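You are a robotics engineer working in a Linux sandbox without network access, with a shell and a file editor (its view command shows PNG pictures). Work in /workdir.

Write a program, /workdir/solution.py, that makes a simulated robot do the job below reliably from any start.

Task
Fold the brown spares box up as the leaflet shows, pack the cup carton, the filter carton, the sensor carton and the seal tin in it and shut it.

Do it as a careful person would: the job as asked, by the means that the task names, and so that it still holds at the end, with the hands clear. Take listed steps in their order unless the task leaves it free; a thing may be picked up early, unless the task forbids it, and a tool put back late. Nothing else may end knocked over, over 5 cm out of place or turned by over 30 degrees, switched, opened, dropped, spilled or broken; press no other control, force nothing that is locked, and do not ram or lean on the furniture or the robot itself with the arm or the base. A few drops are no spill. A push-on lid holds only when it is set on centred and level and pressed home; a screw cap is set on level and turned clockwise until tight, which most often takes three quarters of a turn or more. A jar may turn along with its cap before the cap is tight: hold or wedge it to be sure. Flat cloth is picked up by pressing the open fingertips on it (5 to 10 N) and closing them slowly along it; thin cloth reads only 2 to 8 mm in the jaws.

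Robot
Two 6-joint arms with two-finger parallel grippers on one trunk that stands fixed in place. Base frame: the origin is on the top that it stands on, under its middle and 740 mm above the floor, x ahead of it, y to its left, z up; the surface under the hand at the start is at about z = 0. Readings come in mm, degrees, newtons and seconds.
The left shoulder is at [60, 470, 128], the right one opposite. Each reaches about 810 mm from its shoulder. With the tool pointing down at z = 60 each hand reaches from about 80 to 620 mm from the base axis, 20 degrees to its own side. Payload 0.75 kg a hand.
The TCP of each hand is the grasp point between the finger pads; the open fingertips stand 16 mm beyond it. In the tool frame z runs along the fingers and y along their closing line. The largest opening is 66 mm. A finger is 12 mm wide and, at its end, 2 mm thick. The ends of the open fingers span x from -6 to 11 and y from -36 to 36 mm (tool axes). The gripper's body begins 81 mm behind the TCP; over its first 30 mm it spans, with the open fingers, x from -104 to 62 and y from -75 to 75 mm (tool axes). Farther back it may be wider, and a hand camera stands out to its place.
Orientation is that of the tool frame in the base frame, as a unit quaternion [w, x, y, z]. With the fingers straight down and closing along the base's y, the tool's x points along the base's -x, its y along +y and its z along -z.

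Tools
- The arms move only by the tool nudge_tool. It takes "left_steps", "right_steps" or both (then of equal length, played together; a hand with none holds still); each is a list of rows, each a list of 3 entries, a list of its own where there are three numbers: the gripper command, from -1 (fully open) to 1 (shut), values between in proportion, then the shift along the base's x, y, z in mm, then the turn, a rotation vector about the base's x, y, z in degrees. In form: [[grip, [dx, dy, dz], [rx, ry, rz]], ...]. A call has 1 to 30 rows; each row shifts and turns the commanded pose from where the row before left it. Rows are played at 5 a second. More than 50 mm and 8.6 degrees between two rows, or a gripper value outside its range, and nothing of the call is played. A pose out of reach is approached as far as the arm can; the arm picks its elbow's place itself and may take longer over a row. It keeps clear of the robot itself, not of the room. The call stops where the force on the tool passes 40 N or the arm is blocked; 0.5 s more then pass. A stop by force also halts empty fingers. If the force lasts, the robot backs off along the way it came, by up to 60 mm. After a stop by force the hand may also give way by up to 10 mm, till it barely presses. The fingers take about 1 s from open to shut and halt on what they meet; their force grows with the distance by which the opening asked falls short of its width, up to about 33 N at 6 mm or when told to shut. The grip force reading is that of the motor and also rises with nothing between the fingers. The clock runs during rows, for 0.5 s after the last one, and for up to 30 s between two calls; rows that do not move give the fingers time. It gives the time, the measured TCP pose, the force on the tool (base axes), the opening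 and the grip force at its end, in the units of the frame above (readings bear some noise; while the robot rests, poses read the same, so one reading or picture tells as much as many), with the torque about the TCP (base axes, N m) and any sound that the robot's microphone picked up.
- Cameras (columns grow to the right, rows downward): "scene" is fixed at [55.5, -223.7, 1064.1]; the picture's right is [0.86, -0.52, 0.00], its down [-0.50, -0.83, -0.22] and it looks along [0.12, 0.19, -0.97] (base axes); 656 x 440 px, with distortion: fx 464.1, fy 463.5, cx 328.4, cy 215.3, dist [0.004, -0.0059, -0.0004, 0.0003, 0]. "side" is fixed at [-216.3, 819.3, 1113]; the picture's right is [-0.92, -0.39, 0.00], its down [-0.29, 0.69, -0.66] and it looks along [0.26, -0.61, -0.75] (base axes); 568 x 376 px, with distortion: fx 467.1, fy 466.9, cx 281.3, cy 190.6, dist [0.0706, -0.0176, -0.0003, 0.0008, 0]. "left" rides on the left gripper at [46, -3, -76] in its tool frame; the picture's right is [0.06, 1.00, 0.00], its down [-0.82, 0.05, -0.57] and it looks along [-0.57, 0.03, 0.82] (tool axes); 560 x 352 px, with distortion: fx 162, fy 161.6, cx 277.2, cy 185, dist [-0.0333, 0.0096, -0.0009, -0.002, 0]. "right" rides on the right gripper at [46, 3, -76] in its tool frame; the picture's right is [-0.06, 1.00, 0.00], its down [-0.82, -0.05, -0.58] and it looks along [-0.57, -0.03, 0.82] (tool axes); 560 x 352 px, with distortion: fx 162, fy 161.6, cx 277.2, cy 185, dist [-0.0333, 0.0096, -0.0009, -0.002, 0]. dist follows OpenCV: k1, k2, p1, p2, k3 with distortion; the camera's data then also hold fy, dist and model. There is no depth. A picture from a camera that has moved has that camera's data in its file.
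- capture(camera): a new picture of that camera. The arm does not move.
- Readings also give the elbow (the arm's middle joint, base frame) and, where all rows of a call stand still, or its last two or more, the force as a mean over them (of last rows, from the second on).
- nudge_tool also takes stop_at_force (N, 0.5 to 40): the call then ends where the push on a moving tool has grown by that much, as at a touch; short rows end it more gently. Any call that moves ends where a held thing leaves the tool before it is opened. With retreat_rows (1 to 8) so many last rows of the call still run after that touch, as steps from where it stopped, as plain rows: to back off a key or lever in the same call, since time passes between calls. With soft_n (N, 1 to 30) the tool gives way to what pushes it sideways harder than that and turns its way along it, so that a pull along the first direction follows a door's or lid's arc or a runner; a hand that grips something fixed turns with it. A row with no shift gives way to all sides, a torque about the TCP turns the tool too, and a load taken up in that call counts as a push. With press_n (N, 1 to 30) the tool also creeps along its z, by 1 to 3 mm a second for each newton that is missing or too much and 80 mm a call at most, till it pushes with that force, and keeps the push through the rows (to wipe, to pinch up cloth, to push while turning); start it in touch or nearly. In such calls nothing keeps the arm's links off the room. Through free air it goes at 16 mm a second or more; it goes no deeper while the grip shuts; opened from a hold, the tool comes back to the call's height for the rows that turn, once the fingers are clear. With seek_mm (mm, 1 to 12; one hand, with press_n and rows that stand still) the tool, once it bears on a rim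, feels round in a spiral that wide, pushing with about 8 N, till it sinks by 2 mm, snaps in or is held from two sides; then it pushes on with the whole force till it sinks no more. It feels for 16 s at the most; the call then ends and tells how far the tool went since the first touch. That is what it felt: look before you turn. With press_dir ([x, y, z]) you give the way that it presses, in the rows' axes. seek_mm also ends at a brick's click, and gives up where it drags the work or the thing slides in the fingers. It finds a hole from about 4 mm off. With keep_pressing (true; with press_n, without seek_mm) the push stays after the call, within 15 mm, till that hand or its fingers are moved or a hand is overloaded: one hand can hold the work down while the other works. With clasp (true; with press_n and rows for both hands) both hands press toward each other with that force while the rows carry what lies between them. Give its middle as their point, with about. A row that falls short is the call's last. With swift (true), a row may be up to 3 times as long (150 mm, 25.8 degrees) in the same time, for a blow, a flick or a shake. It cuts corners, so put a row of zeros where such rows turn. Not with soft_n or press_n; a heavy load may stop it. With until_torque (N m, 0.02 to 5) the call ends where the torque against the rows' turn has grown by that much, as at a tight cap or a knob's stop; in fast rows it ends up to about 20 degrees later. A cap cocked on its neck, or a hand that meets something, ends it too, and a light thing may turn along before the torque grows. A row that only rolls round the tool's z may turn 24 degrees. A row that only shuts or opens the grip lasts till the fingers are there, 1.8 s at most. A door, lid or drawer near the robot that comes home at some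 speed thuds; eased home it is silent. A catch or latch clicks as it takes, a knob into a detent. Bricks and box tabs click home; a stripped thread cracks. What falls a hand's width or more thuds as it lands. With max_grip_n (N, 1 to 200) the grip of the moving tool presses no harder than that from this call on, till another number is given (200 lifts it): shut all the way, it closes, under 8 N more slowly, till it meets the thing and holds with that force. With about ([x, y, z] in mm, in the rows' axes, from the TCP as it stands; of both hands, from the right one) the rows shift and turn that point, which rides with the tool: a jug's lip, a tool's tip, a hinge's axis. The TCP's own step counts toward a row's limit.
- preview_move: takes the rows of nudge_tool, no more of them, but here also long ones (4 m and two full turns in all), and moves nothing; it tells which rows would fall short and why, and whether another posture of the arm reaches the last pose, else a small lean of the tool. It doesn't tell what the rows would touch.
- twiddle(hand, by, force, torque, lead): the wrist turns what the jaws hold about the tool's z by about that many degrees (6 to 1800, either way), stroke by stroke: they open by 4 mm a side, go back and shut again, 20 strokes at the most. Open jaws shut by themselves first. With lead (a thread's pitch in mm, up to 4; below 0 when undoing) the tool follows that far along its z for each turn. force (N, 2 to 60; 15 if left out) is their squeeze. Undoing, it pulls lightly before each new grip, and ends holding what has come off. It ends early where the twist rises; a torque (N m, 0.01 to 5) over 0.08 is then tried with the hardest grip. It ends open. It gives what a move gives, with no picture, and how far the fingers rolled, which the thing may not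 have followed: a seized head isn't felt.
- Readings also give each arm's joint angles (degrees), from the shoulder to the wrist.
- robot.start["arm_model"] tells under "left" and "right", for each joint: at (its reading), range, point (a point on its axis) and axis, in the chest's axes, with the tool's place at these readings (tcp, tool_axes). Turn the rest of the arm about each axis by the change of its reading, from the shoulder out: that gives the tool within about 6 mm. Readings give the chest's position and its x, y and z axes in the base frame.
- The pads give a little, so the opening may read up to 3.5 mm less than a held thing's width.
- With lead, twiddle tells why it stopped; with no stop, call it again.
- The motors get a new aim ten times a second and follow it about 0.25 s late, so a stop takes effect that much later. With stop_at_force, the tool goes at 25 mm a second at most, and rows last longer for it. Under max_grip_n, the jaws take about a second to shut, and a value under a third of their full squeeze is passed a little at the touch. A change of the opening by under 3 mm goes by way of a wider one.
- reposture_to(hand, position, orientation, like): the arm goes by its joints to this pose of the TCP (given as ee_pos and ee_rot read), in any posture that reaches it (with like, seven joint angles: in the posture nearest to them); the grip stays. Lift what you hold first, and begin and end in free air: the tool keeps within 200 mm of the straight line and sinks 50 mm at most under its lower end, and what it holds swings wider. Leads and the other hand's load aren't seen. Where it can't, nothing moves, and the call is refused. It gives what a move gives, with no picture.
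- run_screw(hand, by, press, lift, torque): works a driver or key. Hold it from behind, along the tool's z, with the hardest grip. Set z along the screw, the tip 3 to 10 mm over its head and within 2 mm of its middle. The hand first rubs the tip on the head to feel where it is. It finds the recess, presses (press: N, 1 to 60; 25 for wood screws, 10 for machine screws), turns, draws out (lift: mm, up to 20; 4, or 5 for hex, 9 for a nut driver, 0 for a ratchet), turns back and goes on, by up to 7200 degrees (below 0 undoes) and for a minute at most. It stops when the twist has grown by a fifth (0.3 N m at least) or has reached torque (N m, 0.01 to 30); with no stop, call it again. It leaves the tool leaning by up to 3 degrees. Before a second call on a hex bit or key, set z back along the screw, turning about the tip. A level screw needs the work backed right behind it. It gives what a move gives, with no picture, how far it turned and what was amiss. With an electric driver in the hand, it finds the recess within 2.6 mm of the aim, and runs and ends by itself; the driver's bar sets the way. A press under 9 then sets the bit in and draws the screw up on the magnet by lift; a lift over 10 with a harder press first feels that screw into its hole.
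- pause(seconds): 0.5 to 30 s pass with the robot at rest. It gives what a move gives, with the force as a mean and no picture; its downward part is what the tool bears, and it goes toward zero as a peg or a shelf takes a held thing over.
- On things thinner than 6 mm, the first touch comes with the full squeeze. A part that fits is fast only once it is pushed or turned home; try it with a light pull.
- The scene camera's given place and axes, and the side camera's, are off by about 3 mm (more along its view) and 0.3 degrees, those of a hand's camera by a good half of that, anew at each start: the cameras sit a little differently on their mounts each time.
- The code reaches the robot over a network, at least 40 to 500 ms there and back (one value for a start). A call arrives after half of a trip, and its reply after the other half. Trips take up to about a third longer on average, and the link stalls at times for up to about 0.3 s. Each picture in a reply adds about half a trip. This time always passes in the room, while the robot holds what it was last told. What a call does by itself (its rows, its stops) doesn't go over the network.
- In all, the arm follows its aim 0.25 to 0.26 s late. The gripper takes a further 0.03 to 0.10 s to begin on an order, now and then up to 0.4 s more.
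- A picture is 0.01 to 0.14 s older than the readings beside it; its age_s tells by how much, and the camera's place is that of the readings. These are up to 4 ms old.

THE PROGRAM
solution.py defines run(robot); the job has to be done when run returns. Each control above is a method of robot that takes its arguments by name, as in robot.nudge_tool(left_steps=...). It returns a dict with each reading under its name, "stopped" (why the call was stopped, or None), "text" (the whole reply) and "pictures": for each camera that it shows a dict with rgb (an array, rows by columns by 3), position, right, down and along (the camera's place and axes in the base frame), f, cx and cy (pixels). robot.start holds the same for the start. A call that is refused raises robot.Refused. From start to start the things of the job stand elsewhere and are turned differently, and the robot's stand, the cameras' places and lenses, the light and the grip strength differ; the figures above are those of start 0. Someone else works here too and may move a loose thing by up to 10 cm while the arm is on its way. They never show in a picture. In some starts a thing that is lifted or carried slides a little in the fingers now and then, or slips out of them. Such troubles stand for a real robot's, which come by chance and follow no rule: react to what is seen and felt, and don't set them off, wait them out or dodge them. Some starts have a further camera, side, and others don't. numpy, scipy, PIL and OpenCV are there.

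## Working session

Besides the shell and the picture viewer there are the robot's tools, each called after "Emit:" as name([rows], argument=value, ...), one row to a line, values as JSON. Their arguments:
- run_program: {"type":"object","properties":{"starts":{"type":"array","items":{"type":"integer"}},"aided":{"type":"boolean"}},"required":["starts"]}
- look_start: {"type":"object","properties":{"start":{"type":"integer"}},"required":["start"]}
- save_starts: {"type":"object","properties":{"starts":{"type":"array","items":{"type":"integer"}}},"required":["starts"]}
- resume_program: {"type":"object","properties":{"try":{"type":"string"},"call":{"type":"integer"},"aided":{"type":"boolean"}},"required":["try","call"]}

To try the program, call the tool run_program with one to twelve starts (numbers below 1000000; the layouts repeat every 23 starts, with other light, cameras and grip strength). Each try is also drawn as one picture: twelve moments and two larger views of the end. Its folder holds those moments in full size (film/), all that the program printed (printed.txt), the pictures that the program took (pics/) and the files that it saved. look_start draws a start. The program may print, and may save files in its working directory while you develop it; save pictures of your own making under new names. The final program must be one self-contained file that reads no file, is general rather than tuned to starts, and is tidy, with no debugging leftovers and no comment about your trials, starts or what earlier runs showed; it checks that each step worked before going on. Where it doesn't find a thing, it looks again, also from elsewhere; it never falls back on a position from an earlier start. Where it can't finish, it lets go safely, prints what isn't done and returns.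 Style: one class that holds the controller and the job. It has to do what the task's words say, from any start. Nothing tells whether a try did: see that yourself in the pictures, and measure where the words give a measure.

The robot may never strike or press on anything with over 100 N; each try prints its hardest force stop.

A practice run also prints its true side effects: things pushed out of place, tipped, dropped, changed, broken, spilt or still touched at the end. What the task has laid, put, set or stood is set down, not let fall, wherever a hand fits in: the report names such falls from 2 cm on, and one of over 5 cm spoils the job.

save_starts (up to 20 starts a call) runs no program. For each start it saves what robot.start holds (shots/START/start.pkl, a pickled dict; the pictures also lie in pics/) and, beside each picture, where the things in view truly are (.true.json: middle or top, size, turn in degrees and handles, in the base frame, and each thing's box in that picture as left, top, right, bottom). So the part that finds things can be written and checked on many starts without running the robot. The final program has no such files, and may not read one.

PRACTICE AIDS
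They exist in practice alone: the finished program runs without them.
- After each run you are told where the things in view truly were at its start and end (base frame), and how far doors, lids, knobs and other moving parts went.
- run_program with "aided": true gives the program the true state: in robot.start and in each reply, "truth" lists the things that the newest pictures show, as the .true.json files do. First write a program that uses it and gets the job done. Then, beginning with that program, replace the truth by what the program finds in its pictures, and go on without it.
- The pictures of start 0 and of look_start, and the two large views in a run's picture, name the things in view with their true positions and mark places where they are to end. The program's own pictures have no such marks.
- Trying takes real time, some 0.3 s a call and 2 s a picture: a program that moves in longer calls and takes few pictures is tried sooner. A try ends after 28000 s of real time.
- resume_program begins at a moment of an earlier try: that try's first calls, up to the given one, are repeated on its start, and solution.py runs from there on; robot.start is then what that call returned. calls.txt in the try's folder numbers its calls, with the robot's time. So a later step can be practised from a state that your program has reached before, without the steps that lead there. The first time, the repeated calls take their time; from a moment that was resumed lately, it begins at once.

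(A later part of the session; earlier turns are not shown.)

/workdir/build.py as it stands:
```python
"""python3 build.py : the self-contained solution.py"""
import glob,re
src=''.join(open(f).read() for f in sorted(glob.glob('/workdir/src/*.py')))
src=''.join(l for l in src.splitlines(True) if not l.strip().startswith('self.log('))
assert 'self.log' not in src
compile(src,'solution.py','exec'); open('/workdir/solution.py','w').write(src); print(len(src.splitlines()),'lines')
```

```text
truly, parts that move: brown spares box right lid wing turns from 90 (shut) to 0 (open) degrees: 0 at the start, -0.4 to 167.9 on the way, 95.3 at the end; brown spares box right back ear turns from 90 (shut) to 0 (open) degrees: 0 at the start, -19.9 to 137.6 on the way, 89.4 at the end; brown spares box lid flap turns from 90 (shut) to 0 (open) degrees: 0 at the start, -26.3 to 124.1 on the way, 86.2 at the end; brown spares box lid turns from 90 (shut) to 0 (open) degrees: 0 at the start, -0.3 to 93.7 on the way, 93.5 at the end; brown spares box right side turns from 90 (shut) to 0 (open) degrees: 0 at the start, -0.1 to 143.2 on the way, 89.6 at the end; brown spares box back wall turns from 90 (shut) to 0 (open) degrees: -0 at the start, -1.2 to 90.5 on the way, 87.4 at the end; brown spares box right front ear turns from 90 (shut) to 0 (open) degrees: -0 at the start, -20 to 137.2 on the way, 89.7 at the end; brown spares box left back ear turns from 90 (shut) to 0 (open) degrees: 0 at the start, -19.8 to 138.5 on the way, 89.5 at the end

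start 226: the program ran to its end; ended at 1113 s after 544 calls; force stops 0; side effects: none; picture: runs/070_start226/film.png
truly, at the start (base frame, mm): brown spares box middle [146.0, -144.0, 2.0], turned -165.0 degrees; cup carton middle [134.0, 312.0, 15.0], turned -42.0 degrees; brown spares box inside top [146.0, -146.0, 3.0], turned -165.0 degrees; filter carton middle [195.0, 250.0, 14.0], turned -51.0 degrees; sensor carton middle [72.0, 254.0, 14.0], turned -49.0 degrees; seal tin middle [132.0, 190.0, 14.0], turned -46.0 degrees; brown spares box left front ear middle [237.0, -19.0, 2.0], turned to -0.0 degrees (shut 90.0, open 0.0); brown spares box left side middle [262.0, -113.0, 2.0], turned to 0.0 degrees (shut 90.0, open 0.0); brown spares box wall top middle [114.0, -25.0, 2.0], turned to -0.0 degrees (shut 90.0, open 0.0); brown spares box front wall middle [121.0, -52.0, 2.0], turned to -0.0 degrees (shut 90.0, open 0.0); brown spares box inner wall middle [107.0, 1.0, 2.0], turned to 0.0 degrees (shut 90.0, open 0.0); brown spares box left back ear middle [287.0, -205.0, 2.0], turned to 0.0 degrees (shut 90.0, open 0.0); brown spares box back wall middle [171.0, -237.0, 2.0], turned to -0.0 degrees (shut 90.0, open 0.0); spares tray middle [132.0, 252.0, 6.0], turned -46.0 degrees; brown spares box right front ear middle [4.0, -81.0, 2.0], turned to -0.0 degrees (shut 90.0, open 0.0); brown spares box left lid wing middle [301.0, -298.0, 2.0], turned to 0.0 degrees (shut 90.0, open 0.0)
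truly, at the end (base frame, mm): brown spares box middle [186.0, 8.0, 2.0], turned 178.0 degrees; brown spares box inside top [186.0, 6.0, 3.0], turned 178.0 degrees; spares tray middle [132.0, 252.0, 6.0], turned -46.0 degrees; brown spares box wall top middle [188.0, 76.0, 50.0], turned to 80.8 degrees (shut 90.0, open 0.0); brown spares box front wall middle [188.0, 80.0, 26.0], turned to 89.5 degrees (shut 90.0, open 0.0); brown spares box inner wall middle [188.0, 73.0, 27.0], turned to 98.2 degrees (shut 90.0, open 0.0); brown spares box lid flap middle [188.0, 68.0, 25.0], turned to 85.2 degrees (shut 90.0, open 0.0); brown spares box back wall middle [184.0, -65.0, 26.0], turned to 87.5 degrees (shut 90.0, open 0.0)
truly, parts that move: brown spares box left front ear turns from 90 (shut) to 0 (open) degrees: -0 at the start, -20.8 to 137.1 on the way, 89.6 at the end; brown spares box left side turns from 90 (shut) to 0 (open) degrees: 0 at the start, -0.1 to 143.6 on the way, 90.2 at the end; brown spares box wall top turns from 90 (shut) to 0 (open) degrees: -0 at the start, -0.2 to 98.7 on the way, 80.8 at the end; brown spares box front wall turns from 90 (shut) to 0 (open) degrees: -0 at the start, -0 to 90.7 on the way, 89.5 at the end; brown spares box inner wall turns from 90 (shut) to 0 (open) degrees: 0 at the start, 0 to 108.3 on the way, 98.2 at the end; brown spares box left back ear turns from 90 (shut) to 0 (open) degrees: 0 at the start, -20.8 to 137.4 on the way, 89.4 at the end; brown spares box back wall turns from 90 (shut) to 0 (open) degrees: -0 at the start, -1.5 to 90.5 on the way, 87.5 at the end; brown spares box right front ear turns from 90 (shut) to 0 (open) degrees: -0 at the start, -25.5 to 135.8 on the way, 89.6 at the end
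```

```bash
cd /workdir && for d in runs/070_*; do echo == ${d: -3} $(grep "TROUBLE\|CRASH\|DROP" $d/out.txt | cut -c1-70 | tr '\n' ';'); done | tr '\n' ' '; echo; python3 build.py && cp solution.py tmp/solution_071.py && python3 -m py_compile solution.py && grep -c "self\.log\|truth\|pickle\|open(" solution.py; awk '{ if (length($0) > m) m = length($0) } END { print m }' solution.py; grep -n "def find_leaflet" -A27 solution.py
```

```text
== 189 == 213 == 221 == 222 == 223 == 224 == 225 == 226 == 307 == 309 == 310 == 316 
1825 lines
0
159
755:    def find_leaflet(self, view):
756-        """Looks for the leaflet, a board that faces the blank and leans back by 30 degrees, by its rows of brown figures.
757-        Notes it if the match is the best so far."""
758-        def match(places, yaw, grain):
759-            u, v = (grid.ravel() for grid in np.meshgrid(np.arange(-200.0, 201.0, grain), np.arange(0.0, 261.0, grain)))
760-            figure = np.any([(np.abs(np.abs(u) - x) < width / 2) & (np.abs(v - y) < height / 2) for x, y, width, height in FIGURES], 0)
761-            weights, pose = figure - figure.mean(), turn([0, 0, yaw]) @ turn([60, 0, 0])
762-            points = places[:, None] + np.stack([u, v], 1) @ pose[:, :2].T
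763-            shares = self.sample(evidence, self.project(view, camera, points), 0.0) @ weights / np.abs(weights).sum()
764-            return Leaflet(shares.max(), places[shares.argmax()], yaw, pose)
765-
766-        def around(middle, reach, grain):
767-            return np.array(list(product(*[np.arange(-reach, reach + 1.0, grain)] * 2, [0.0]))) + middle
768-
769-        evidence = np.clip((view["brown"] - 0.09) / 0.05, -1.0, 1.0) * (view["light"] > 40.0) * ~self.silhouette(view, self.state)
770-        camera, blank = self.camera(view), self.box_pose()[0]
771-        places = around(blank, 360.0, 12.0)
772-        facing = {yaw: places[unit(places - blank) @ turn([0, 0, yaw])[:, 1] > 0.6] for yaw in range(-180, 180, 6)}
773-        rough = sorted((match(facing[yaw], yaw, 25.0) for yaw in facing), key=lambda found: found.share)[-3:]
774-        best = max((match(around(found.foot, 18.0, 3.0), found.yaw + swing, 10.0) for found in rough for swing in range(-6, 7)),
775-                   key=lambda found: found.share)
776-        if best.share > (self.leaflet.share if self.leaflet else 0.25):
777-            self.leaflet = best
778-
779-    @staticmethod
780-    def colour_of(name, view):
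781-        """For each pixel how much it looks like a spare, from -1 to 1. Glare makes any of them pale."""
782-        light, red, green = view["light"], view["red"], view["green"]
```

Emit:
run_program(starts=[227,228,229,230,231,237,244,245,246,247,248,249])

```text
start 227: the program ran to its end; ended at 1011 s after 530 calls; force stops 0; side effects: none; picture: runs/071_start227/film.png
truly, at the start (base frame, mm): brown spares box middle [135.0, 146.0, 2.0], turned -3.0 degrees; cup carton middle [259.0, -284.0, 15.0], turned -176.0 degrees; brown spares box inside top [135.0, 148.0, 3.0], turned -3.0 degrees; filter carton middle [172.0, -286.0, 14.0], turned 175.0 degrees; sensor carton middle [259.0, -199.0, 14.0], turned 177.0 degrees; seal tin middle [172.0, -199.0, 14.0], turned -180.0 degrees; brown spares box right front ear middle [250.0, 43.0, 2.0], turned to -0.0 degrees (shut 90.0, open 0.0); brown spares box right side middle [255.0, 141.0, 2.0], turned to 0.0 degrees (shut 90.0, open 0.0); brown spares box inner wall middle [128.0, -3.0, 2.0], turned to 0.0 degrees (shut 90.0, open 0.0); brown spares box wall top middle [129.0, 23.0, 2.0], turned to -0.0 degrees (shut 90.0, open 0.0); brown spares box front wall middle [130.0, 51.0, 2.0], turned to -0.0 degrees (shut 90.0, open 0.0); leaflet middle [494.0, 149.0, 133.0], turned -99.0 degrees; brown spares box right back ear middle [260.0, 236.0, 2.0], turned to 0.0 degrees (shut 90.0, open 0.0); spares tray middle [216.0, -241.0, 6.0], turned -180.0 degrees; brown spares box back wall middle [139.0, 242.0, 2.0], turned to -0.0 degrees (shut 90.0, open 0.0); brown spares box left front ear middle [10.0, 55.0, 2.0], turned to -0.0 degrees (shut 90.0, open 0.0)
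truly, at the end (base frame, mm): brown spares box middle [195.0, -1.0, 2.0], turned 8.0 degrees; brown spares box inside top [195.0, 1.0, 3.0], turned 8.0 degrees; leaflet middle [494.0, 149.0, 133.0], turned -99.0 degrees; spares tray middle [216.0, -241.0, 6.0], turned -180.0 degrees; brown spares box right back ear middle [255.0, 76.0, 25.0], turned to 89.4 degrees (shut 90.0, open 0.0); brown spares box wall top middle [204.0, -69.0, 50.0], turned to 83.1 degrees (shut 90.0, open 0.0); brown spares box front wall middle [205.0, -72.0, 26.0], turned to 89.4 degrees (shut 90.0, open 0.0); brown spares box inner wall middle [204.0, -65.0, 27.0], turned to 95.9 degrees (shut 90.0, open 0.0); brown spares box lid flap middle [203.0, -60.0, 29.0], turned to 86.8 degrees (shut 90.0, open 0.0); brown spares box back wall middle [186.0, 71.0, 26.0], turned to 87.4 degrees (shut 90.0, open 0.0); brown spares box right lid wing middle [283.0, 15.0, 31.0], turned to 97.7 degrees (shut 90.0, open 0.0); brown spares box right side middle [291.0, 12.0, 26.0], turned to 90.2 degrees (shut 90.0, open 0.0)
truly, parts that move: brown spares box right front ear turns from 90 (shut) to 0 (open) degrees: -0 at the start, -17.8 to 136.7 on the way, 89.6 at the end; brown spares box right side turns from 90 (shut) to 0 (open) degrees: 0 at the start, -0.1 to 142.5 on the way, 90.2 at the end; brown spares box inner wall turns from 90 (shut) to 0 (open) degrees: 0 at the start, 0 to 108.3 on the way, 95.9 at the end; brown spares box wall top turns from 90 (shut) to 0 (open) degrees: -0 at the start, -0.1 to 98 on the way, 83.1 at the end; brown spares box front wall turns from 90 (shut) to 0 (open) degrees: -0 at the start, -0 to 90.8 on the way, 89.4 at the end; brown spares box right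 back ear turns from 90 (shut) to 0 (open) degrees: 0 at the start, -17.8 to 139 on the way, 89.4 at the end; brown spares box back wall turns from 90 (shut) to 0 (open) degrees: -0 at the start, -1.8 to 90.6 on the way, 87.4 at the end; brown spares box left front ear turns from 90 (shut) to 0 (open) degrees: -0 at the start, -16.4 to 135.7 on the way, 89.7 at the end

start 228: the program ran to its end; ended at 1164 s after 565 calls; force stops 0; side effects: none; picture: runs/071_start228/film.png
truly, at the start (base frame, mm): brown spares box middle [205.0, 77.0, 2.0], turned -1.0 degrees; cup carton middle [273.0, -243.0, 15.0], turned -143.0 degrees; brown spares box inside top [205.0, 78.0, 3.0], turned -1.0 degrees; filter carton middle [200.0, -291.0, 14.0], turned -152.0 degrees; sensor carton middle [227.0, -172.0, 14.0], turned -150.0 degrees; seal tin middle [153.0, -218.0, 14.0], turned -147.0 degrees; brown spares box right front ear middle [324.0, -22.0, 2.0], turned to -0.0 degrees (shut 90.0, open 0.0); brown spares box right side middle [326.0, 75.0, 2.0], turned to 0.0 degrees (shut 90.0, open 0.0); brown spares box front wall middle [204.0, -19.0, 2.0], turned to -0.0 degrees (shut 90.0, open 0.0); brown spares box wall top middle [203.0, -46.0, 2.0], turned to -0.0 degrees (shut 90.0, open 0.0); brown spares box inner wall middle [203.0, -73.0, 2.0], turned to 0.0 degrees (shut 90.0, open 0.0); brown spares box right back ear middle [327.0, 170.0, 2.0], turned to 0.0 degrees (shut 90.0, open 0.0); leaflet middle [488.0, 151.0, 133.0], turned -77.0 degrees; brown spares box back wall middle [206.0, 173.0, 2.0], turned to -0.0 degrees (shut 90.0, open 0.0); spares tray middle [213.0, -230.0, 6.0], turned -147.0 degrees; brown spares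 box left front ear middle [83.0, -19.0, 2.0], turned to -0.0 degrees (shut 90.0, open 0.0)
truly, at the end (base frame, mm): brown spares box middle [191.0, -9.0, 2.0], turned 3.0 degrees; brown spares box inside top [191.0, -8.0, 3.0], turned 3.0 degrees; leaflet middle [488.0, 151.0, 133.0], turned -77.0 degrees; spares tray middle [213.0, -231.0, 6.0], turned -147.0 degrees; brown spares box wall top middle [194.0, -78.0, 50.0], turned to 79.4 degrees (shut 90.0, open 0.0); brown spares box right back ear middle [257.0, 62.0, 25.0], turned to 89.4 degrees (shut 90.0, open 0.0); brown spares box front wall middle [194.0, -81.0, 26.0], turned to 89.5 degrees (shut 90.0, open 0.0); brown spares box inner wall middle [194.0, -74.0, 27.0], turned to 99.6 degrees (shut 90.0, open 0.0); brown spares box lid flap middle [194.0, -70.0, 24.0], turned to 84.7 degrees (shut 90.0, open 0.0); brown spares box back wall middle [187.0, 63.0, 26.0], turned to 87.6 degrees (shut 90.0, open 0.0)
truly, parts that move: brown spares box right front ear turns from 90 (shut) to 0 (open) degrees: -0 at the start, -26.2 to 138 on the way, 89.6 at the end; brown spares box right side turns from 90 (shut) to 0 (open) degrees: 0 at the start, -0.1 to 145.5 on the way, 90.2 at the end; brown spares box front wall turns from 90 (shut) to 0 (open) degrees: -0 at the start, -0 to 90.7 on the way, 89.5 at the end; brown spares box wall top turns from 90 (shut) to 0 (open) degrees: -0 at the start, -0.1 to 98.5 on the way, 79.4 at the end; brown spares box inner wall turns from 90 (shut) to 0 (open) degrees: 0 at the start, 0 to 109.2 on the way, 99.6 at the end; brown spares box right back ear turns from 90 (shut) to 0 (open) degrees: 0 at the start, -26.1 to 138.4 on the way, 89.4 at the end; brown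 spares box back wall turns from 90 (shut) to 0 (open) degrees: -0 at the start, -1.1 to 90.6 on the way, 87.6 at the end; brown spares box left front ear turns from 90 (shut) to 0 (open) degrees: -0 at the start, -17.1 to 136.4 on the way, 89.9 at the end

start 229: the program ran to its end; ended at 1157 s after 561 calls; force stops 0; side effects: none; picture: runs/071_start229/film.png
truly, at the start (base frame, mm): brown spares box middle [174.0, 99.0, 2.0], turned -21.0 degrees; cup carton middle [139.0, -197.0, 15.0], turned 27.0 degrees; brown spares box inside top [175.0, 101.0, 3.0], turned -21.0 degrees; filter carton middle [219.0, -163.0, 14.0], turned 18.0 degrees; sensor carton middle [171.0, -276.0, 14.0], turned 20.0 degrees; seal tin middle [252.0, -243.0, 14.0], turned 23.0 degrees; brown spares box right front ear middle [252.0, -35.0, 2.0], turned to -0.0 degrees (shut 90.0, open 0.0); brown spares box right side middle [287.0, 56.0, 2.0], turned to 0.0 degrees (shut 90.0, open 0.0); brown spares box front wall middle [140.0, 10.0, 2.0], turned to -0.0 degrees (shut 90.0, open 0.0); brown spares box wall top middle [130.0, -16.0, 2.0], turned to -0.0 degrees (shut 90.0, open 0.0); brown spares box right back ear middle [320.0, 145.0, 2.0], turned to 0.0 degrees (shut 90.0, open 0.0); brown spares box inner wall middle [121.0, -41.0, 2.0], turned to 0.0 degrees (shut 90.0, open 0.0); leaflet middle [490.0, 124.0, 133.0], turned -85.0 degrees; brown spares box back wall middle [208.0, 189.0, 2.0], turned to -0.0 degrees (shut 90.0, open 0.0); spares tray middle [195.0, -220.0, 6.0], turned 23.0 degrees; brown spares box right lid wing middle [344.0, 237.0, 2.0], turned to 0.0 degrees (shut 90.0, open 0.0)
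truly, at the end (base frame, mm): brown spares box middle [190.0, -8.0, 2.0], turned 4.0 degrees; brown spares box inside top [190.0, -6.0, 3.0], turned 4.0 degrees; leaflet middle [490.0, 124.0, 133.0], turned -85.0 degrees; spares tray middle [195.0, -220.0, 6.0], turned 23.0 degrees; brown spares box wall top middle [194.0, -76.0, 50.0], turned to 85.5 degrees (shut 90.0, open 0.0); brown spares box right back ear middle [254.0, 65.0, 26.0], turned to 89.4 degrees (shut 90.0, open 0.0); brown spares box front wall middle [195.0, -80.0, 26.0], turned to 89.4 degrees (shut 90.0, open 0.0); brown spares box inner wall middle [194.0, -72.0, 26.0], turned to 93.6 degrees (shut 90.0, open 0.0); brown spares box lid flap middle [194.0, -68.0, 27.0], turned to 85.8 degrees (shut 90.0, open 0.0); brown spares box back wall middle [185.0, 65.0, 26.0], turned to 87.5 degrees (shut 90.0, open 0.0)
truly, parts that move: brown spares box right front ear turns from 90 (shut) to 0 (open) degrees: -0 at the start, -18.4 to 138.6 on the way, 89.6 at the end; brown spares box right side turns from 90 (shut) to 0 (open) degrees: 0 at the start, 0 to 142.7 on the way, 89.7 at the end; brown spares box front wall turns from 90 (shut) to 0 (open) degrees: -0 at the start, -0 to 90.8 on the way, 89.4 at the end; brown spares box wall top turns from 90 (shut) to 0 (open) degrees: -0 at the start, -0.1 to 98.4 on the way, 85.5 at the end; brown spares box right back ear turns from 90 (shut) to 0 (open) degrees: 0 at the start, -18.4 to 137.9 on the way, 89.4 at the end; brown spares box inner wall turns from 90 (shut) to 0 (open) degrees: 0 at the start, 0 to 108.8 on the way, 93.6 at the end; brown spares box back wall turns from 90 (shut) to 0 (open) degrees: -0 at the start, -2.2 to 90.6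 on the way, 87.5 at the end; brown spares box right lid wing turns from 90 (shut) to 0 (open) degrees: 0 at the start, 0 to 163.2 on the way, 94.7 at the end

start 230: the program ran to its end; ended at 1209 s after 608 calls; force stops 0; side effects: none; picture: runs/071_start230/film.png
truly, at the start (base frame, mm): brown spares box middle [159.0, 139.0, 2.0], turned 18.0 degrees; cup carton middle [87.0, -313.0, 15.0], turned 79.0 degrees; brown spares box inside top [158.0, 140.0, 3.0], turned 18.0 degrees; filter carton middle [108.0, -228.0, 14.0], turned 70.0 degrees; sensor carton middle [169.0, -335.0, 14.0], turned 72.0 degrees; seal tin middle [192.0, -251.0, 14.0], turned 75.0 degrees; brown spares box right front ear middle [303.0, 82.0, 2.0], turned to -0.0 degrees (shut 90.0, open 0.0); brown spares box inner wall middle [204.0, -4.0, 2.0], turned to 0.0 degrees (shut 90.0, open 0.0); brown spares box wall top middle [196.0, 21.0, 2.0], turned to -0.0 degrees (shut 90.0, open 0.0); brown spares box front wall middle [188.0, 47.0, 2.0], turned to -0.0 degrees (shut 90.0, open 0.0); leaflet middle [486.0, 77.0, 133.0], turned -90.0 degrees; brown spares box right side middle [274.0, 175.0, 2.0], turned to 0.0 degrees (shut 90.0, open 0.0); brown spares box left front ear middle [73.0, 10.0, 2.0], turned to -0.0 degrees (shut 90.0, open 0.0); brown spares box left side middle [44.0, 102.0, 2.0], turned to 0.0 degrees (shut 90.0, open 0.0); brown spares box right back ear middle [245.0, 266.0, 2.0], turned to 0.0 degrees (shut 90.0, open 0.0); brown spares box back wall middle [130.0, 230.0, 2.0], turned to -0.0 degrees (shut 90.0, open 0.0)
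truly, at the end (base frame, mm): brown spares box middle [194.0, 1.0, 2.0], turned 4.0 degrees; brown spares box inside top [193.0, 2.0, 3.0], turned 4.0 degrees; leaflet middle [486.0, 77.0, 133.0], turned -90.0 degrees; spares tray middle [139.0, -282.0, 6.0], turned 75.0 degrees; brown spares box right back ear middle [258.0, 73.0, 25.0], turned to 89.5 degrees (shut 90.0, open 0.0); brown spares box wall top middle [198.0, -68.0, 50.0], turned to 80.8 degrees (shut 90.0, open 0.0); brown spares box front wall middle [198.0, -71.0, 26.0], turned to 89.5 degrees (shut 90.0, open 0.0); brown spares box back wall middle [189.0, 73.0, 26.0], turned to 87.4 degrees (shut 90.0, open 0.0); brown spares box inner wall middle [198.0, -64.0, 27.0], turned to 98.2 degrees (shut 90.0, open 0.0); brown spares box lid flap middle [197.0, -59.0, 28.0], turned to 86.4 degrees (shut 90.0, open 0.0); brown spares box right lid wing middle [282.0, 11.0, 31.0], turned to 99.1 degrees (shut 90.0, open 0.0)
truly, parts that move: brown spares box right front ear turns from 90 (shut) to 0 (open) degrees: -0 at the start, -16 to 137.4 on the way, 89.6 at the end; brown spares box inner wall turns from 90 (shut) to 0 (open) degrees: 0 at the start, 0 to 108.7 on the way, 98.2 at the end; brown spares box wall top turns from 90 (shut) to 0 (open) degrees: -0 at the start, -0.1 to 98.5 on the way, 80.8 at the end; brown spares box front wall turns from 90 (shut) to 0 (open) degrees: -0 at the start, -0.1 to 90.7 on the way, 89.5 at the end; brown spares box right side turns from 90 (shut) to 0 (open) degrees: 0 at the start, -0.1 to 141.9 on the way, 90.8 at the end; brown spares box left front ear turns from 90 (shut) to 0 (open) degrees: -0 at the start, -21 to 138 on the way, 89.6 at the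 end; brown spares box left side turns from 90 (shut) to 0 (open) degrees: 0 at the start, -0.1 to 143.8 on the way, 89.5 at the end; brown spares box right back ear turns from 90 (shut) to 0 (open) degrees: 0 at the start, -16 to 138.8 on the way, 89.5 at the end
Trying again to pack the sensor carton: a pose was out of reach.
Trying again to pack the sensor carton: a pose was out of reach.
Trying again to pack the sensor carton: a pose was out of reach.

start 231: the program ran to its end; ended at 1005 s after 512 calls; force stops 0; side effects: none; picture: runs/071_start231/film.png
truly, at the start (base frame, mm): brown spares box middle [163.0, 87.0, 2.0], turned 0.0 degrees; cup carton middle [127.0, -287.0, 15.0], turned -174.0 degrees; brown spares box inside top [163.0, 88.0, 3.0], turned 0.0 degrees; filter carton middle [40.0, -291.0, 14.0], turned 177.0 degrees; sensor carton middle [124.0, -202.0, 14.0], turned 179.0 degrees; seal tin middle [37.0, -204.0, 14.0], turned -178.0 degrees; brown spares box right lid wing middle [273.0, 276.0, 2.0], turned to 0.0 degrees (shut 90.0, open 0.0); brown spares box lid flap middle [163.0, 359.0, 2.0], turned to 0.0 degrees (shut 90.0, open 0.0); brown spares box lid middle [163.0, 273.0, 2.0], turned to 0.0 degrees (shut 90.0, open 0.0); brown spares box right back ear middle [283.0, 182.0, 2.0], turned to 0.0 degrees (shut 90.0, open 0.0); spares tray middle [82.0, -245.0, 6.0], turned -178.0 degrees; leaflet middle [471.0, 80.0, 133.0], turned -73.0 degrees; brown spares box back wall middle [163.0, 182.0, 2.0], turned to -0.0 degrees (shut 90.0, open 0.0); brown spares box left lid wing middle [53.0, 276.0, 2.0], turned to 0.0 degrees (shut 90.0, open 0.0); brown spares box right side middle [284.0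, 87.0, 2.0], turned to 0.0 degrees (shut 90.0, open 0.0)
truly, at the end (base frame, mm): brown spares box middle [190.0, 69.0, 2.0], turned 8.0 degrees; cup carton middle [127.0, -287.0, 15.0], turned -174.0 degrees; brown spares box inside top [189.0, 71.0, 3.0], turned 8.0 degrees; filter carton middle [40.0, -291.0, 14.0], turned 177.0 degrees; sensor carton middle [124.0, -202.0, 14.0], turned 179.0 degrees; seal tin middle [37.0, -204.0, 14.0], turned -178.0 degrees; brown spares box right lid wing middle [274.0, 271.0, 2.0], turned to 0.3 degrees (shut 90.0, open 0.0); leaflet middle [471.0, 80.0, 133.0], turned -73.0 degrees; brown spares box right back ear middle [252.0, 151.0, 28.0], turned to 79.4 degrees (shut 90.0, open 0.0); brown spares box lid flap middle [153.0, 339.0, 2.0], turned to 0.7 degrees (shut 90.0, open 0.0); brown spares box lid middle [165.0, 254.0, 2.0], turned to -0.2 degrees (shut 90.0, open 0.0); brown spares box right side middle [287.0, 82.0, 26.0], turned to 84.7 degrees (shut 90.0, open 0.0); brown spares box back wall middle [177.0, 164.0, 2.0], turned to 0.1 degrees (shut 90.0, open 0.0); spares tray middle [82.0, -245.0, 6.0], turned -178.0 degrees; brown spares box left back ear middle [108.0, 132.0, 28.0], turned to 79.9 degrees (shut 90.0, open 0.0)
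truly, parts that move: brown spares box right lid wing turns from 90 (shut) to 0 (open) degrees: 0 at the start, 0 to 0.5 on the way, 0.3 at the end; brown spares box lid flap turns from 90 (shut) to 0 (open) degrees: 0 at the start, 0 to 0.7 on the way, 0.7 at the end; brown spares box lid turns from 90 (shut) to 0 (open) degrees: 0 at the start, -0.2 to 0.5 on the way, -0.2 at the end; brown spares box right back ear turns from 90 (shut) to 0 (open) degrees: 0 at the start, -18.7 to 138.5 on the way, 79.4 at the end; brown spares box back wall turns from 90 (shut) to 0 (open) degrees: -0 at the start, -1.9 to 1 on the way, 0.1 at the end; brown spares box left lid wing turns from 90 (shut) to 0 (open) degrees: 0 at the start, 0 to 1.3 on the way, 1.3 at the end; brown spares box right side turns from 90 (shut) to 0 (open) degrees: 0 at the start, 0 to 142.9 on the way, 84.7 at the end; brown spares box left back ear turns from 90 (shut) to 0 (open) degrees: 0 at the start, -18.9 to 139 on the way, 79.9 at the end
Trying again to calibrate a hand: the left hand's pictures do not suit the blank.
Trying again to calibrate a hand: the left hand's pictures do not suit the blank.
Trying again to fold and lock the front wall: the tabs of the inner wall did not click.
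Trying again to fold and lock the front wall: the tabs of the inner wall did not click.
Trying again to fold and lock the front wall: the right hand does not hold the folded front wall.
Trying again to fold and lock the front wall: the tabs of the inner wall did not click.
Stopped, because the tabs of the inner wall did not click. Not done: fold and lock the front wall; raise the back wall; square the back wall; fold a wing in; fold a wing in; fold the flap; pack the cup carton; pack the filter carton; pack the sensor carton; pack the seal tin; shut the lid.

start 237: the program ran to its end; ended at 997 s after 526 calls; force stops 0; side effects: none; picture: runs/071_start237/film.png
truly, at the start (base frame, mm): brown spares box middle [187.0, -119.0, 2.0], turned -151.0 degrees; cup carton middle [55.0, 317.0, 15.0], turned -24.0 degrees; brown spares box inside top [187.0, -121.0, 3.0], turned -151.0 degrees; filter carton middle [133.0, 277.0, 14.0], turned -33.0 degrees; sensor carton middle [15.0, 242.0, 14.0], turned -31.0 degrees; seal tin middle [91.0, 200.0, 14.0], turned -28.0 degrees; brown spares box lid flap middle [318.0, -358.0, 2.0], turned to 0.0 degrees (shut 90.0, open 0.0); brown spares box lid middle [277.0, -282.0, 2.0], turned to -0.0 degrees (shut 90.0, open 0.0); brown spares box left lid wing middle [374.0, -232.0, 2.0], turned to 0.0 degrees (shut 90.0, open 0.0); brown spares box right lid wing middle [182.0, -338.0, 2.0], turned to 0.0 degrees (shut 90.0, open 0.0); brown spares box back wall middle [233.0, -203.0, 2.0], turned to -0.0 degrees (shut 90.0, open 0.0); brown spares box left back ear middle [338.0, -144.0, 2.0], turned to 0.0 degrees (shut 90.0, open 0.0); brown spares box right back ear middle [127.0, -261.0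, 2.0], turned to 0.0 degrees (shut 90.0, open 0.0); spares tray middle [73.0, 259.0, 6.0], turned -28.0 degrees
truly, at the end (base frame, mm): brown spares box middle [193.0, 6.0, 2.0], turned 176.0 degrees; brown spares box inside top [193.0, 4.0, 3.0], turned 176.0 degrees; brown spares box wall top middle [198.0, 74.0, 50.0], turned to 81.6 degrees (shut 90.0, open 0.0); brown spares box front wall middle [198.0, 78.0, 26.0], turned to 89.5 degrees (shut 90.0, open 0.0); brown spares box inner wall middle [198.0, 71.0, 27.0], turned to 97.5 degrees (shut 90.0, open 0.0); brown spares box lid flap middle [197.0, 66.0, 28.0], turned to 86.3 degrees (shut 90.0, open 0.0); spares tray middle [73.0, 259.0, 6.0], turned -28.0 degrees; brown spares box back wall middle [188.0, -66.0, 26.0], turned to 87.5 degrees (shut 90.0, open 0.0)
truly, parts that move: brown spares box lid flap turns from 90 (shut) to 0 (open) degrees: 0 at the start, -16.1 to 121.9 on the way, 86.3 at the end; brown spares box lid turns from 90 (shut) to 0 (open) degrees: -0 at the start, -0.2 to 93.9 on the way, 93.4 at the end; brown spares box left lid wing turns from 90 (shut) to 0 (open) degrees: 0 at the start, 0 to 166.2 on the way, 98.8 at the end; brown spares box right lid wing turns from 90 (shut) to 0 (open) degrees: 0 at the start, 0 to 169 on the way, 100.1 at the end; brown spares box back wall turns from 90 (shut) to 0 (open) degrees: -0 at the start, -1.2 to 90.5 on the way, 87.5 at the end; brown spares box left back ear turns from 90 (shut) to 0 (open) degrees: 0 at the start, -11 to 138.8 on the way, 89.4 at the end; brown spares box right back ear turns from 90 (shut) to 0 (open) degrees: 0 at the start, -16.1 to 138.7 on the way, 89.3 at the end; brown spares box left side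 turns from 90 (shut) to 0 (open) degrees: 0 at the start, 0 to 139.8 on the way, 90.9 at the end

start 244: the program ran to its end; ended at 1285 s after 584 calls; force stops 0; side effects: none; picture: runs/071_start244/film.png
truly, at the start (base frame, mm): brown spares box middle [185.0, 80.0, 2.0], turned -10.0 degrees; cup carton middle [184.0, -250.0, 15.0], turned -166.0 degrees; brown spares box inside top [185.0, 82.0, 3.0], turned -10.0 degrees; filter carton middle [98.0, -265.0, 14.0], turned -175.0 degrees; sensor carton middle [169.0, -166.0, 14.0], turned -173.0 degrees; seal tin middle [83.0, -180.0, 14.0], turned -170.0 degrees; brown spares box lid flap middle [234.0, 348.0, 2.0], turned to 0.0 degrees (shut 90.0, open 0.0); brown spares box right lid wing middle [327.0, 247.0, 2.0], turned to 0.0 degrees (shut 90.0, open 0.0); brown spares box lid middle [218.0, 263.0, 2.0], turned to 0.0 degrees (shut 90.0, open 0.0); leaflet middle [491.0, 154.0, 133.0], turned -75.0 degrees; brown spares box right back ear middle [321.0, 152.0, 2.0], turned to 0.0 degrees (shut 90.0, open 0.0); brown spares box left lid wing middle [111.0, 286.0, 2.0], turned to 0.0 degrees (shut 90.0, open 0.0); brown spares box back wall middle [202.0, 174.0, 2.0], turned to -0.0 degrees (shut 90.0, open 0.0); spares tray middle [134.0, -215.0, 6.0], turned -170.0 degrees
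truly, at the end (base frame, mm): brown spares box middle [188.0, -10.0, 2.0], turned 4.0 degrees; brown spares box inside top [188.0, -9.0, 3.0], turned 4.0 degrees; leaflet middle [491.0, 154.0, 133.0], turned -75.0 degrees; brown spares box wall top middle [193.0, -79.0, 50.0], turned to 81.0 degrees (shut 90.0, open 0.0); spares tray middle [131.0, -206.0, 6.0], turned -170.0 degrees; brown spares box right back ear middle [253.0, 63.0, 26.0], turned to 89.4 degrees (shut 90.0, open 0.0); brown spares box front wall middle [193.0, -82.0, 26.0], turned to 89.5 degrees (shut 90.0, open 0.0); brown spares box inner wall middle [193.0, -75.0, 27.0], turned to 98.1 degrees (shut 90.0, open 0.0); brown spares box lid flap middle [193.0, -70.0, 25.0], turned to 85.4 degrees (shut 90.0, open 0.0); brown spares box back wall middle [183.0, 62.0, 26.0], turned to 87.5 degrees (shut 90.0, open 0.0); brown spares box right side middle [285.0, -3.0, 26.0], turned to 89.7 degrees (shut 90.0, open 0.0)
truly, parts that move: brown spares box lid flap turns from 90 (shut) to 0 (open) degrees: 0 at the start, -20.6 to 131.5 on the way, 85.4 at the end; brown spares box right lid wing turns from 90 (shut) to 0 (open) degrees: 0 at the start, -1 to 168.8 on the way, 100 at the end; brown spares box lid turns from 90 (shut) to 0 (open) degrees: 0 at the start, -0.2 to 94.5 on the way, 94.4 at the end; brown spares box right back ear turns from 90 (shut) to 0 (open) degrees: 0 at the start, -26.2 to 136.6 on the way, 89.4 at the end; brown spares box left lid wing turns from 90 (shut) to 0 (open) degrees: 0 at the start, 0 to 164.4 on the way, 95.5 at the end; brown spares box back wall turns from 90 (shut) to 0 (open) degrees: -0 at the start, -1.1 to 90.5 on the way, 87.5 at the end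; brown spares box right front ear turns from 90 (shut) to 0 (open) degrees: -0 at the start, -26.2 to 137.7 on the way, 89.6 at the end; brown spares box right side turns from 90 (shut) to 0 (open) degrees: 0 at the start, -0.1 to 145.6 on the way, 89.7 at the end

start 245: the program ran to its end; ended at 1031 s after 547 calls; force stops 0; side effects: none; picture: runs/071_start245/film.png
truly, at the start (base frame, mm): brown spares box middle [172.0, -143.0, 2.0], turned 146.0 degrees; cup carton middle [268.0, 191.0, 15.0], turned -168.0 degrees; brown spares box inside top [171.0, -145.0, 3.0], turned 146.0 degrees; filter carton middle [182.0, 178.0, 14.0], turned -177.0 degrees; sensor carton middle [256.0, 275.0, 14.0], turned -175.0 degrees; seal tin middle [170.0, 264.0, 14.0], turned -172.0 degrees; brown spares box inner wall middle [257.0, -20.0, 2.0], turned to 0.0 degrees (shut 90.0, open 0.0); brown spares box left front ear middle [326.0, -131.0, 2.0], turned to -0.0 degrees (shut 90.0, open 0.0); brown spares box wall top middle [241.0, -42.0, 2.0], turned to -0.0 degrees (shut 90.0, open 0.0); brown spares box front wall middle [226.0, -64.0, 2.0], turned to -0.0 degrees (shut 90.0, open 0.0); brown spares box left side middle [271.0, -212.0, 2.0], turned to 0.0 degrees (shut 90.0, open 0.0); brown spares box right front ear middle [127.0, 5.0, 2.0], turned to -0.0 degrees (shut 90.0, open 0.0); spares tray middle [219.0, 228.0, 6.0], turned -172.0 degrees; brown spares box right side middle [72.0, -75.0, 2.0], turned to 0.0 degrees (shut 90.0, open 0.0); brown spares box left back ear middle [217.0, -290.0, 2.0], turned to 0.0 degrees (shut 90.0, open 0.0); brown spares box back wall middle [118.0, -222.0, 2.0], turned to -0.0 degrees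 (shut 90.0, open 0.0)
truly, at the end (base frame, mm): brown spares box inside top [195.0, 7.0, 3.0], turned 177.0 degrees; spares tray middle [219.0, 228.0, 6.0], turned -172.0 degrees; brown spares box wall top middle [199.0, 77.0, 50.0], turned to 81.7 degrees (shut 90.0, open 0.0); brown spares box front wall middle [199.0, 80.0, 26.0], turned to 89.5 degrees (shut 90.0, open 0.0); brown spares box inner wall middle [199.0, 73.0, 27.0], turned to 97.3 degrees (shut 90.0, open 0.0); brown spares box lid flap middle [198.0, 68.0, 26.0], turned to 85.5 degrees (shut 90.0, open 0.0); brown spares box back wall middle [191.0, -64.0, 26.0], turned to 87.5 degrees (shut 90.0, open 0.0)
truly, parts that move: brown spares box inner wall turns from 90 (shut) to 0 (open) degrees: 0 at the start, 0 to 108.5 on the way, 97.3 at the end; brown spares box left front ear turns from 90 (shut) to 0 (open) degrees: -0 at the start, -20.8 to 136.7 on the way, 89.6 at the end; brown spares box wall top turns from 90 (shut) to 0 (open) degrees: -0 at the start, -0.1 to 98.7 on the way, 81.7 at the end; brown spares box front wall turns from 90 (shut) to 0 (open) degrees: -0 at the start, -0 to 90.7 on the way, 89.5 at the end; brown spares box left side turns from 90 (shut) to 0 (open) degrees: 0 at the start, 0 to 143.4 on the way, 90.2 at the end; brown spares box right front ear turns from 90 (shut) to 0 (open) degrees: -0 at the start, -25.6 to 137 on the way, 89.9 at the end; brown spares box right side turns from 90 (shut) to 0 (open) degrees: 0 at the start, -0.1 to 145.4 on the way, 89.7 at the end; brown spares box left back ear turns from 90 (shut) to 0 (open) degrees: 0 at the start, -20.8 to 138.5 on the way, 89.4 at the end

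start 246: the program ran to its end; ended at 1085 s after 551 calls; force stops 0; side effects: none; picture: runs/071_start246/film.png
truly, at the start (base frame, mm): brown spares box middle [210.0, 67.0, 2.0], turned 4.0 degrees; cup carton middle [157.0, -241.0, 15.0], turned 29.0 degrees; brown spares box inside top [210.0, 69.0, 3.0], turned 4.0 degrees; filter carton middle [235.0, -203.0, 14.0], turned 20.0 degrees; sensor carton middle [193.0, -318.0, 14.0], turned 22.0 degrees; seal tin middle [272.0, -282.0, 14.0], turned 25.0 degrees; brown spares box right lid wing middle [306.0, 263.0, 2.0], turned to 0.0 degrees (shut 90.0, open 0.0); brown spares box lid flap middle [190.0, 338.0, 2.0], turned to 0.0 degrees (shut 90.0, open 0.0); spares tray middle [214.0, -262.0, 6.0], turned 25.0 degrees; brown spares box lid middle [197.0, 253.0, 2.0], turned to 0.0 degrees (shut 90.0, open 0.0); brown spares box right back ear middle [323.0, 170.0, 2.0], turned to 0.0 degrees (shut 90.0, open 0.0); brown spares box back wall middle [203.0, 162.0, 2.0], turned to -0.0 degrees (shut 90.0, open 0.0); leaflet middle [492.0, 79.0, 133.0], turned -90.0 degrees; brown spares box inner wall middle [221.0, -83.0, 2.0], turned to 0.0 degrees (shut 90.0, open 0.0); brown spares box left lid wing middle [87.0, 248.0, 2.0], turned to 0.0 degrees (shut 90.0, open 0.0); brown spares box wall top middle [219.0, -56.0, 2.0], turned to -0.0 degrees (shut 90.0, open 0.0)
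truly, at the end (base frame, mm): brown spares box middle [193.0, 1.0, 2.0], turned 5.0 degrees; brown spares box inside top [193.0, 3.0, 3.0], turned 5.0 degrees; spares tray middle [214.0, -262.0, 6.0], turned 25.0 degrees; leaflet middle [492.0, 79.0, 133.0], turned -90.0 degrees; brown spares box right back ear middle [257.0, 75.0, 25.0], turned to 89.4 degrees (shut 90.0, open 0.0); brown spares box wall top middle [199.0, -67.0, 50.0], turned to 81.9 degrees (shut 90.0, open 0.0); brown spares box front wall middle [199.0, -70.0, 26.0], turned to 89.5 degrees (shut 90.0, open 0.0); brown spares box inner wall middle [199.0, -63.0, 27.0], turned to 97.2 degrees (shut 90.0, open 0.0); brown spares box back wall middle [187.0, 73.0, 26.0], turned to 87.6 degrees (shut 90.0, open 0.0); brown spares box lid flap middle [198.0, -59.0, 24.0], turned to 84.9 degrees (shut 90.0, open 0.0); brown spares box right lid wing middle [282.0, 13.0, 29.0], turned to 99.5 degrees (shut 90.0, open 0.0); brown spares box right side middle [289.0, 9.0, 26.0], turned to 90.2 degrees (shut 90.0, open 0.0)
truly, parts that move: brown spares box right lid wing turns from 90 (shut) to 0 (open) degrees: 0 at the start, -0.3 to 167.1 on the way, 99.5 at the end; brown spares box lid flap turns from 90 (shut) to 0 (open) degrees: 0 at the start, -27.8 to 119 on the way, 84.9 at the end; brown spares box lid turns from 90 (shut) to 0 (open) degrees: 0 at the start, -0.2 to 95.1 on the way, 94.8 at the end; brown spares box right back ear turns from 90 (shut) to 0 (open) degrees: 0 at the start, -16.1 to 137.9 on the way, 89.4 at the end; brown spares box back wall turns from 90 (shut) to 0 (open) degrees: -0 at the start, -1.2 to 90.5 on the way, 87.6 at the end; brown spares box inner wall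 turns from 90 (shut) to 0 (open) degrees: 0 at the start, 0 to 108.7 on the way, 97.2 at the end; brown spares box left lid wing turns from 90 (shut) to 0 (open) degrees: 0 at the start, 0 to 168.9 on the way, 100.5 at the end; brown spares box wall top turns from 90 (shut) to 0 (open) degrees: -0 at the start, -0.2 to 98.5 on the way, 81.9 at the end

start 247: the program ran to its end; ended at 1017 s after 535 calls; force stops 0; side effects: none; picture: runs/071_start247/film.png
truly, at the start (base frame, mm): brown spares box middle [199.0, 61.0, 2.0], turned -3.0 degrees; cup carton middle [175.0, -285.0, 15.0], turned 80.0 degrees; brown spares box inside top [199.0, 62.0, 3.0], turned -3.0 degrees; filter carton middle [196.0, -201.0, 14.0], turned 71.0 degrees; sensor carton middle [258.0, -306.0, 14.0], turned 73.0 degrees; seal tin middle [280.0, -222.0, 14.0], turned 76.0 degrees; brown spares box right front ear middle [313.0, -44.0, 2.0], turned to -0.0 degrees (shut 90.0, open 0.0); brown spares box right side middle [319.0, 54.0, 2.0], turned to 0.0 degrees (shut 90.0, open 0.0); brown spares box front wall middle [193.0, -35.0, 2.0], turned to -0.0 degrees (shut 90.0, open 0.0); brown spares box wall top middle [191.0, -62.0, 2.0], turned to -0.0 degrees (shut 90.0, open 0.0); brown spares box inner wall middle [190.0, -89.0, 2.0], turned to 0.0 degrees (shut 90.0, open 0.0); brown spares box right back ear middle [324.0, 149.0, 2.0], turned to 0.0 degrees (shut 90.0, open 0.0); brown spares box back wall middle [204.0, 156.0, 2.0], turned to -0.0 degrees (shut 90.0, open 0.0); leaflet middle [464.0, 181.0, 133.0], turned -82.0 degrees; brown spares box left front ear middle [72.0, -29.0, 2.0], turned to -0.0 degrees (shut 90.0, open 0.0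); brown spares box left side middle [78.0, 68.0, 2.0], turned to 0.0 degrees (shut 90.0, open 0.0)
truly, at the end (base frame, mm): brown spares box middle [191.0, -16.0, 2.0], turned 3.0 degrees; brown spares box inside top [191.0, -15.0, 3.0], turned 3.0 degrees; leaflet middle [464.0, 181.0, 133.0], turned -82.0 degrees; spares tray middle [228.0, -254.0, 6.0], turned 76.0 degrees; brown spares box wall top middle [195.0, -85.0, 50.0], turned to 83.8 degrees (shut 90.0, open 0.0); brown spares box front wall middle [195.0, -88.0, 26.0], turned to 89.4 degrees (shut 90.0, open 0.0); brown spares box inner wall middle [195.0, -81.0, 27.0], turned to 95.2 degrees (shut 90.0, open 0.0); brown spares box right back ear middle [256.0, 56.0, 26.0], turned to 89.4 degrees (shut 90.0, open 0.0); brown spares box lid flap middle [195.0, -76.0, 27.0], turned to 85.8 degrees (shut 90.0, open 0.0); brown spares box right side middle [287.0, -10.0, 26.0], turned to 89.6 degrees (shut 90.0, open 0.0)
truly, parts that move: brown spares box right front ear turns from 90 (shut) to 0 (open) degrees: -0 at the start, -27.9 to 136.3 on the way, 89.6 at the end; brown spares box right side turns from 90 (shut) to 0 (open) degrees: 0 at the start, -0.1 to 146.8 on the way, 89.6 at the end; brown spares box front wall turns from 90 (shut) to 0 (open) degrees: -0 at the start, -0 to 90.7 on the way, 89.4 at the end; brown spares box wall top turns from 90 (shut) to 0 (open) degrees: -0 at the start, -0.1 to 98.5 on the way, 83.8 at the end; brown spares box inner wall turns from 90 (shut) to 0 (open) degrees: 0 at the start, 0 to 105.6 on the way, 95.2 at the end; brown spares box right back ear turns from 90 (shut) to 0 (open) degrees: 0 at the start, -27.9 to 137.4 on the way, 89.4 at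 the end; brown spares box back wall turns from 90 (shut) to 0 (open) degrees: -0 at the start, -4.1 to 90.6 on the way, 87.5 at the end; brown spares box left front ear turns from 90 (shut) to 0 (open) degrees: -0 at the start, -15.4 to 136.4 on the way, 89.7 at the end

start 248: the program ran to its end; ended at 1123 s after 569 calls; force stops 0; side effects: none; picture: runs/071_start248/film.png
truly, at the start (base frame, mm): brown spares box middle [179.0, 113.0, 2.0], turned 17.0 degrees; cup carton middle [258.0, -282.0, 15.0], turned -168.0 degrees; brown spares box inside top [179.0, 115.0, 3.0], turned 17.0 degrees; filter carton middle [171.0, -294.0, 14.0], turned -177.0 degrees; sensor carton middle [246.0, -197.0, 14.0], turned -175.0 degrees; seal tin middle [160.0, -208.0, 14.0], turned -172.0 degrees; brown spares box inner wall middle [224.0, -30.0, 2.0], turned to 0.0 degrees (shut 90.0, open 0.0); brown spares box wall top middle [216.0, -4.0, 2.0], turned to -0.0 degrees (shut 90.0, open 0.0); brown spares box right front ear middle [323.0, 56.0, 2.0], turned to -0.0 degrees (shut 90.0, open 0.0); brown spares box front wall middle [208.0, 22.0, 2.0], turned to -0.0 degrees (shut 90.0, open 0.0); leaflet middle [476.0, 113.0, 133.0], turned -99.0 degrees; brown spares box right side middle [295.0, 149.0, 2.0], turned to 0.0 degrees (shut 90.0, open 0.0); brown spares box left front ear middle [93.0, -15.0, 2.0], turned to -0.0 degrees (shut 90.0, open 0.0); spares tray middle [209.0, -245.0, 6.0], turned -172.0 degrees; brown spares box left side middle [64.0, 78.0, 2.0], turned to 0.0 degrees (shut 90.0, open 0.0); brown spares box right back ear middle [266.0, 240.0, 2.0], turned to 0.0 degrees (shut 90.0, open 0.0)
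truly, at the end (base frame, mm): brown spares box middle [183.0, -7.0, 2.0], turned 4.0 degrees; brown spares box inside top [183.0, -6.0, 3.0], turned 4.0 degrees; leaflet middle [476.0, 113.0, 133.0], turned -99.0 degrees; spares tray middle [209.0, -245.0, 6.0], turned -172.0 degrees; brown spares box right back ear middle [247.0, 66.0, 26.0], turned to 89.4 degrees (shut 90.0, open 0.0); brown spares box wall top middle [188.0, -76.0, 50.0], turned to 81.3 degrees (shut 90.0, open 0.0); brown spares box front wall middle [189.0, -79.0, 26.0], turned to 89.5 degrees (shut 90.0, open 0.0); brown spares box inner wall middle [188.0, -72.0, 27.0], turned to 97.8 degrees (shut 90.0, open 0.0); brown spares box lid flap middle [188.0, -67.0, 28.0], turned to 86.2 degrees (shut 90.0, open 0.0); brown spares box back wall middle [177.0, 65.0, 26.0], turned to 87.5 degrees (shut 90.0, open 0.0); brown spares box right lid wing middle [271.0, 4.0, 30.0], turned to 99.5 degrees (shut 90.0, open 0.0)
truly, parts that move: brown spares box inner wall turns from 90 (shut) to 0 (open) degrees: 0 at the start, 0 to 108.5 on the way, 97.8 at the end; brown spares box wall top turns from 90 (shut) to 0 (open) degrees: -0 at the start, -0.1 to 98.5 on the way, 81.3 at the end; brown spares box right front ear turns from 90 (shut) to 0 (open) degrees: -0 at the start, -14.9 to 136.9 on the way, 89.6 at the end; brown spares box front wall turns from 90 (shut) to 0 (open) degrees: -0 at the start, -0 to 90.7 on the way, 89.5 at the end; brown spares box right side turns from 90 (shut) to 0 (open) degrees: 0 at the start, -0.1 to 141.7 on the way, 89.7 at the end; brown spares box left front ear turns from 90 (shut) to 0 (open) degrees: -0 at the start, -31.7 to 137.5 on the way, 89.6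 at the end; brown spares box left side turns from 90 (shut) to 0 (open) degrees: 0 at the start, -0.1 to 147.6 on the way, 89.7 at the end; brown spares box right back ear turns from 90 (shut) to 0 (open) degrees: 0 at the start, -14.9 to 138 on the way, 89.4 at the end

start 249: the program ran to its end; ended at 1096 s after 546 calls; force stops 0; side effects: none; picture: runs/071_start249/film.png
truly, at the start (base frame, mm): brown spares box middle [146.0, -144.0, 2.0], turned -165.0 degrees; cup carton middle [134.0, 312.0, 15.0], turned -42.0 degrees; brown spares box inside top [146.0, -146.0, 3.0], turned -165.0 degrees; filter carton middle [195.0, 250.0, 14.0], turned -51.0 degrees; sensor carton middle [72.0, 254.0, 14.0], turned -49.0 degrees; seal tin middle [132.0, 190.0, 14.0], turned -46.0 degrees; brown spares box lid flap middle [217.0, -407.0, 2.0], turned to 0.0 degrees (shut 90.0, open 0.0); brown spares box left lid wing middle [301.0, -298.0, 2.0], turned to 0.0 degrees (shut 90.0, open 0.0); brown spares box lid middle [194.0, -324.0, 2.0], turned to 0.0 degrees (shut 90.0, open 0.0); brown spares box left back ear middle [287.0, -205.0, 2.0], turned to 0.0 degrees (shut 90.0, open 0.0); spares tray middle [132.0, 252.0, 6.0], turned -46.0 degrees; brown spares box back wall middle [171.0, -237.0, 2.0], turned to -0.0 degrees (shut 90.0, open 0.0); brown spares box right lid wing middle [89.0, -355.0, 2.0], turned to 0.0 degrees (shut 90.0, open 0.0); brown spares box left side middle [262.0, -113.0, 2.0], turned to 0.0 degrees (shut 90.0, open 0.0); brown spares box right back ear middle [54.0, -267.0, 2.0], turned to 0.0 degrees (shut 90.0, open 0.0)
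truly, at the end (base frame, mm): brown spares box middle [189.0, 3.0, 2.0], turned 177.0 degrees; brown spares box inside top [189.0, 1.0, 3.0], turned 177.0 degrees; spares tray middle [132.0, 252.0, 6.0], turned -46.0 degrees; brown spares box wall top middle [192.0, 71.0, 50.0], turned to 85.4 degrees (shut 90.0, open 0.0); brown spares box front wall middle [193.0, 74.0, 26.0], turned to 89.4 degrees (shut 90.0, open 0.0); brown spares box back wall middle [185.0, -70.0, 26.0], turned to 87.4 degrees (shut 90.0, open 0.0); brown spares box inner wall middle [192.0, 67.0, 26.0], turned to 93.7 degrees (shut 90.0, open 0.0); brown spares box lid flap middle [192.0, 63.0, 28.0], turned to 86.2 degrees (shut 90.0, open 0.0); brown spares box left lid wing middle [279.0, -7.0, 30.0], turned to 94.6 degrees (shut 90.0, open 0.0)
truly, parts that move: brown spares box lid flap turns from 90 (shut) to 0 (open) degrees: 0 at the start, -22.4 to 120.5 on the way, 86.2 at the end; brown spares box left lid wing turns from 90 (shut) to 0 (open) degrees: 0 at the start, 0 to 164 on the way, 94.6 at the end; brown spares box lid turns from 90 (shut) to 0 (open) degrees: 0 at the start, -0.2 to 93.5 on the way, 93.5 at the end; brown spares box left back ear turns from 90 (shut) to 0 (open) degrees: 0 at the start, -29.4 to 138.3 on the way, 89.4 at the end; brown spares box back wall turns from 90 (shut) to 0 (open) degrees: -0 at the start, -1.2 to 90.5 on the way, 87.4 at the end; brown spares box right lid wing turns from 90 (shut) to 0 (open) degrees: 0 at the start, 0 to 162.6 on the way, 96.5 at the end; brown spares box left side turns from 90 (shut) to 0 (open) degrees: 0 at the start, -0.1 to 147.2 on the way, 89.7 at the end; brown spares box right back ear turns from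 90 (shut) to 0 (open) degrees: 0 at the start, -25.9 to 139.2 on the way, 89.4 at the end
```

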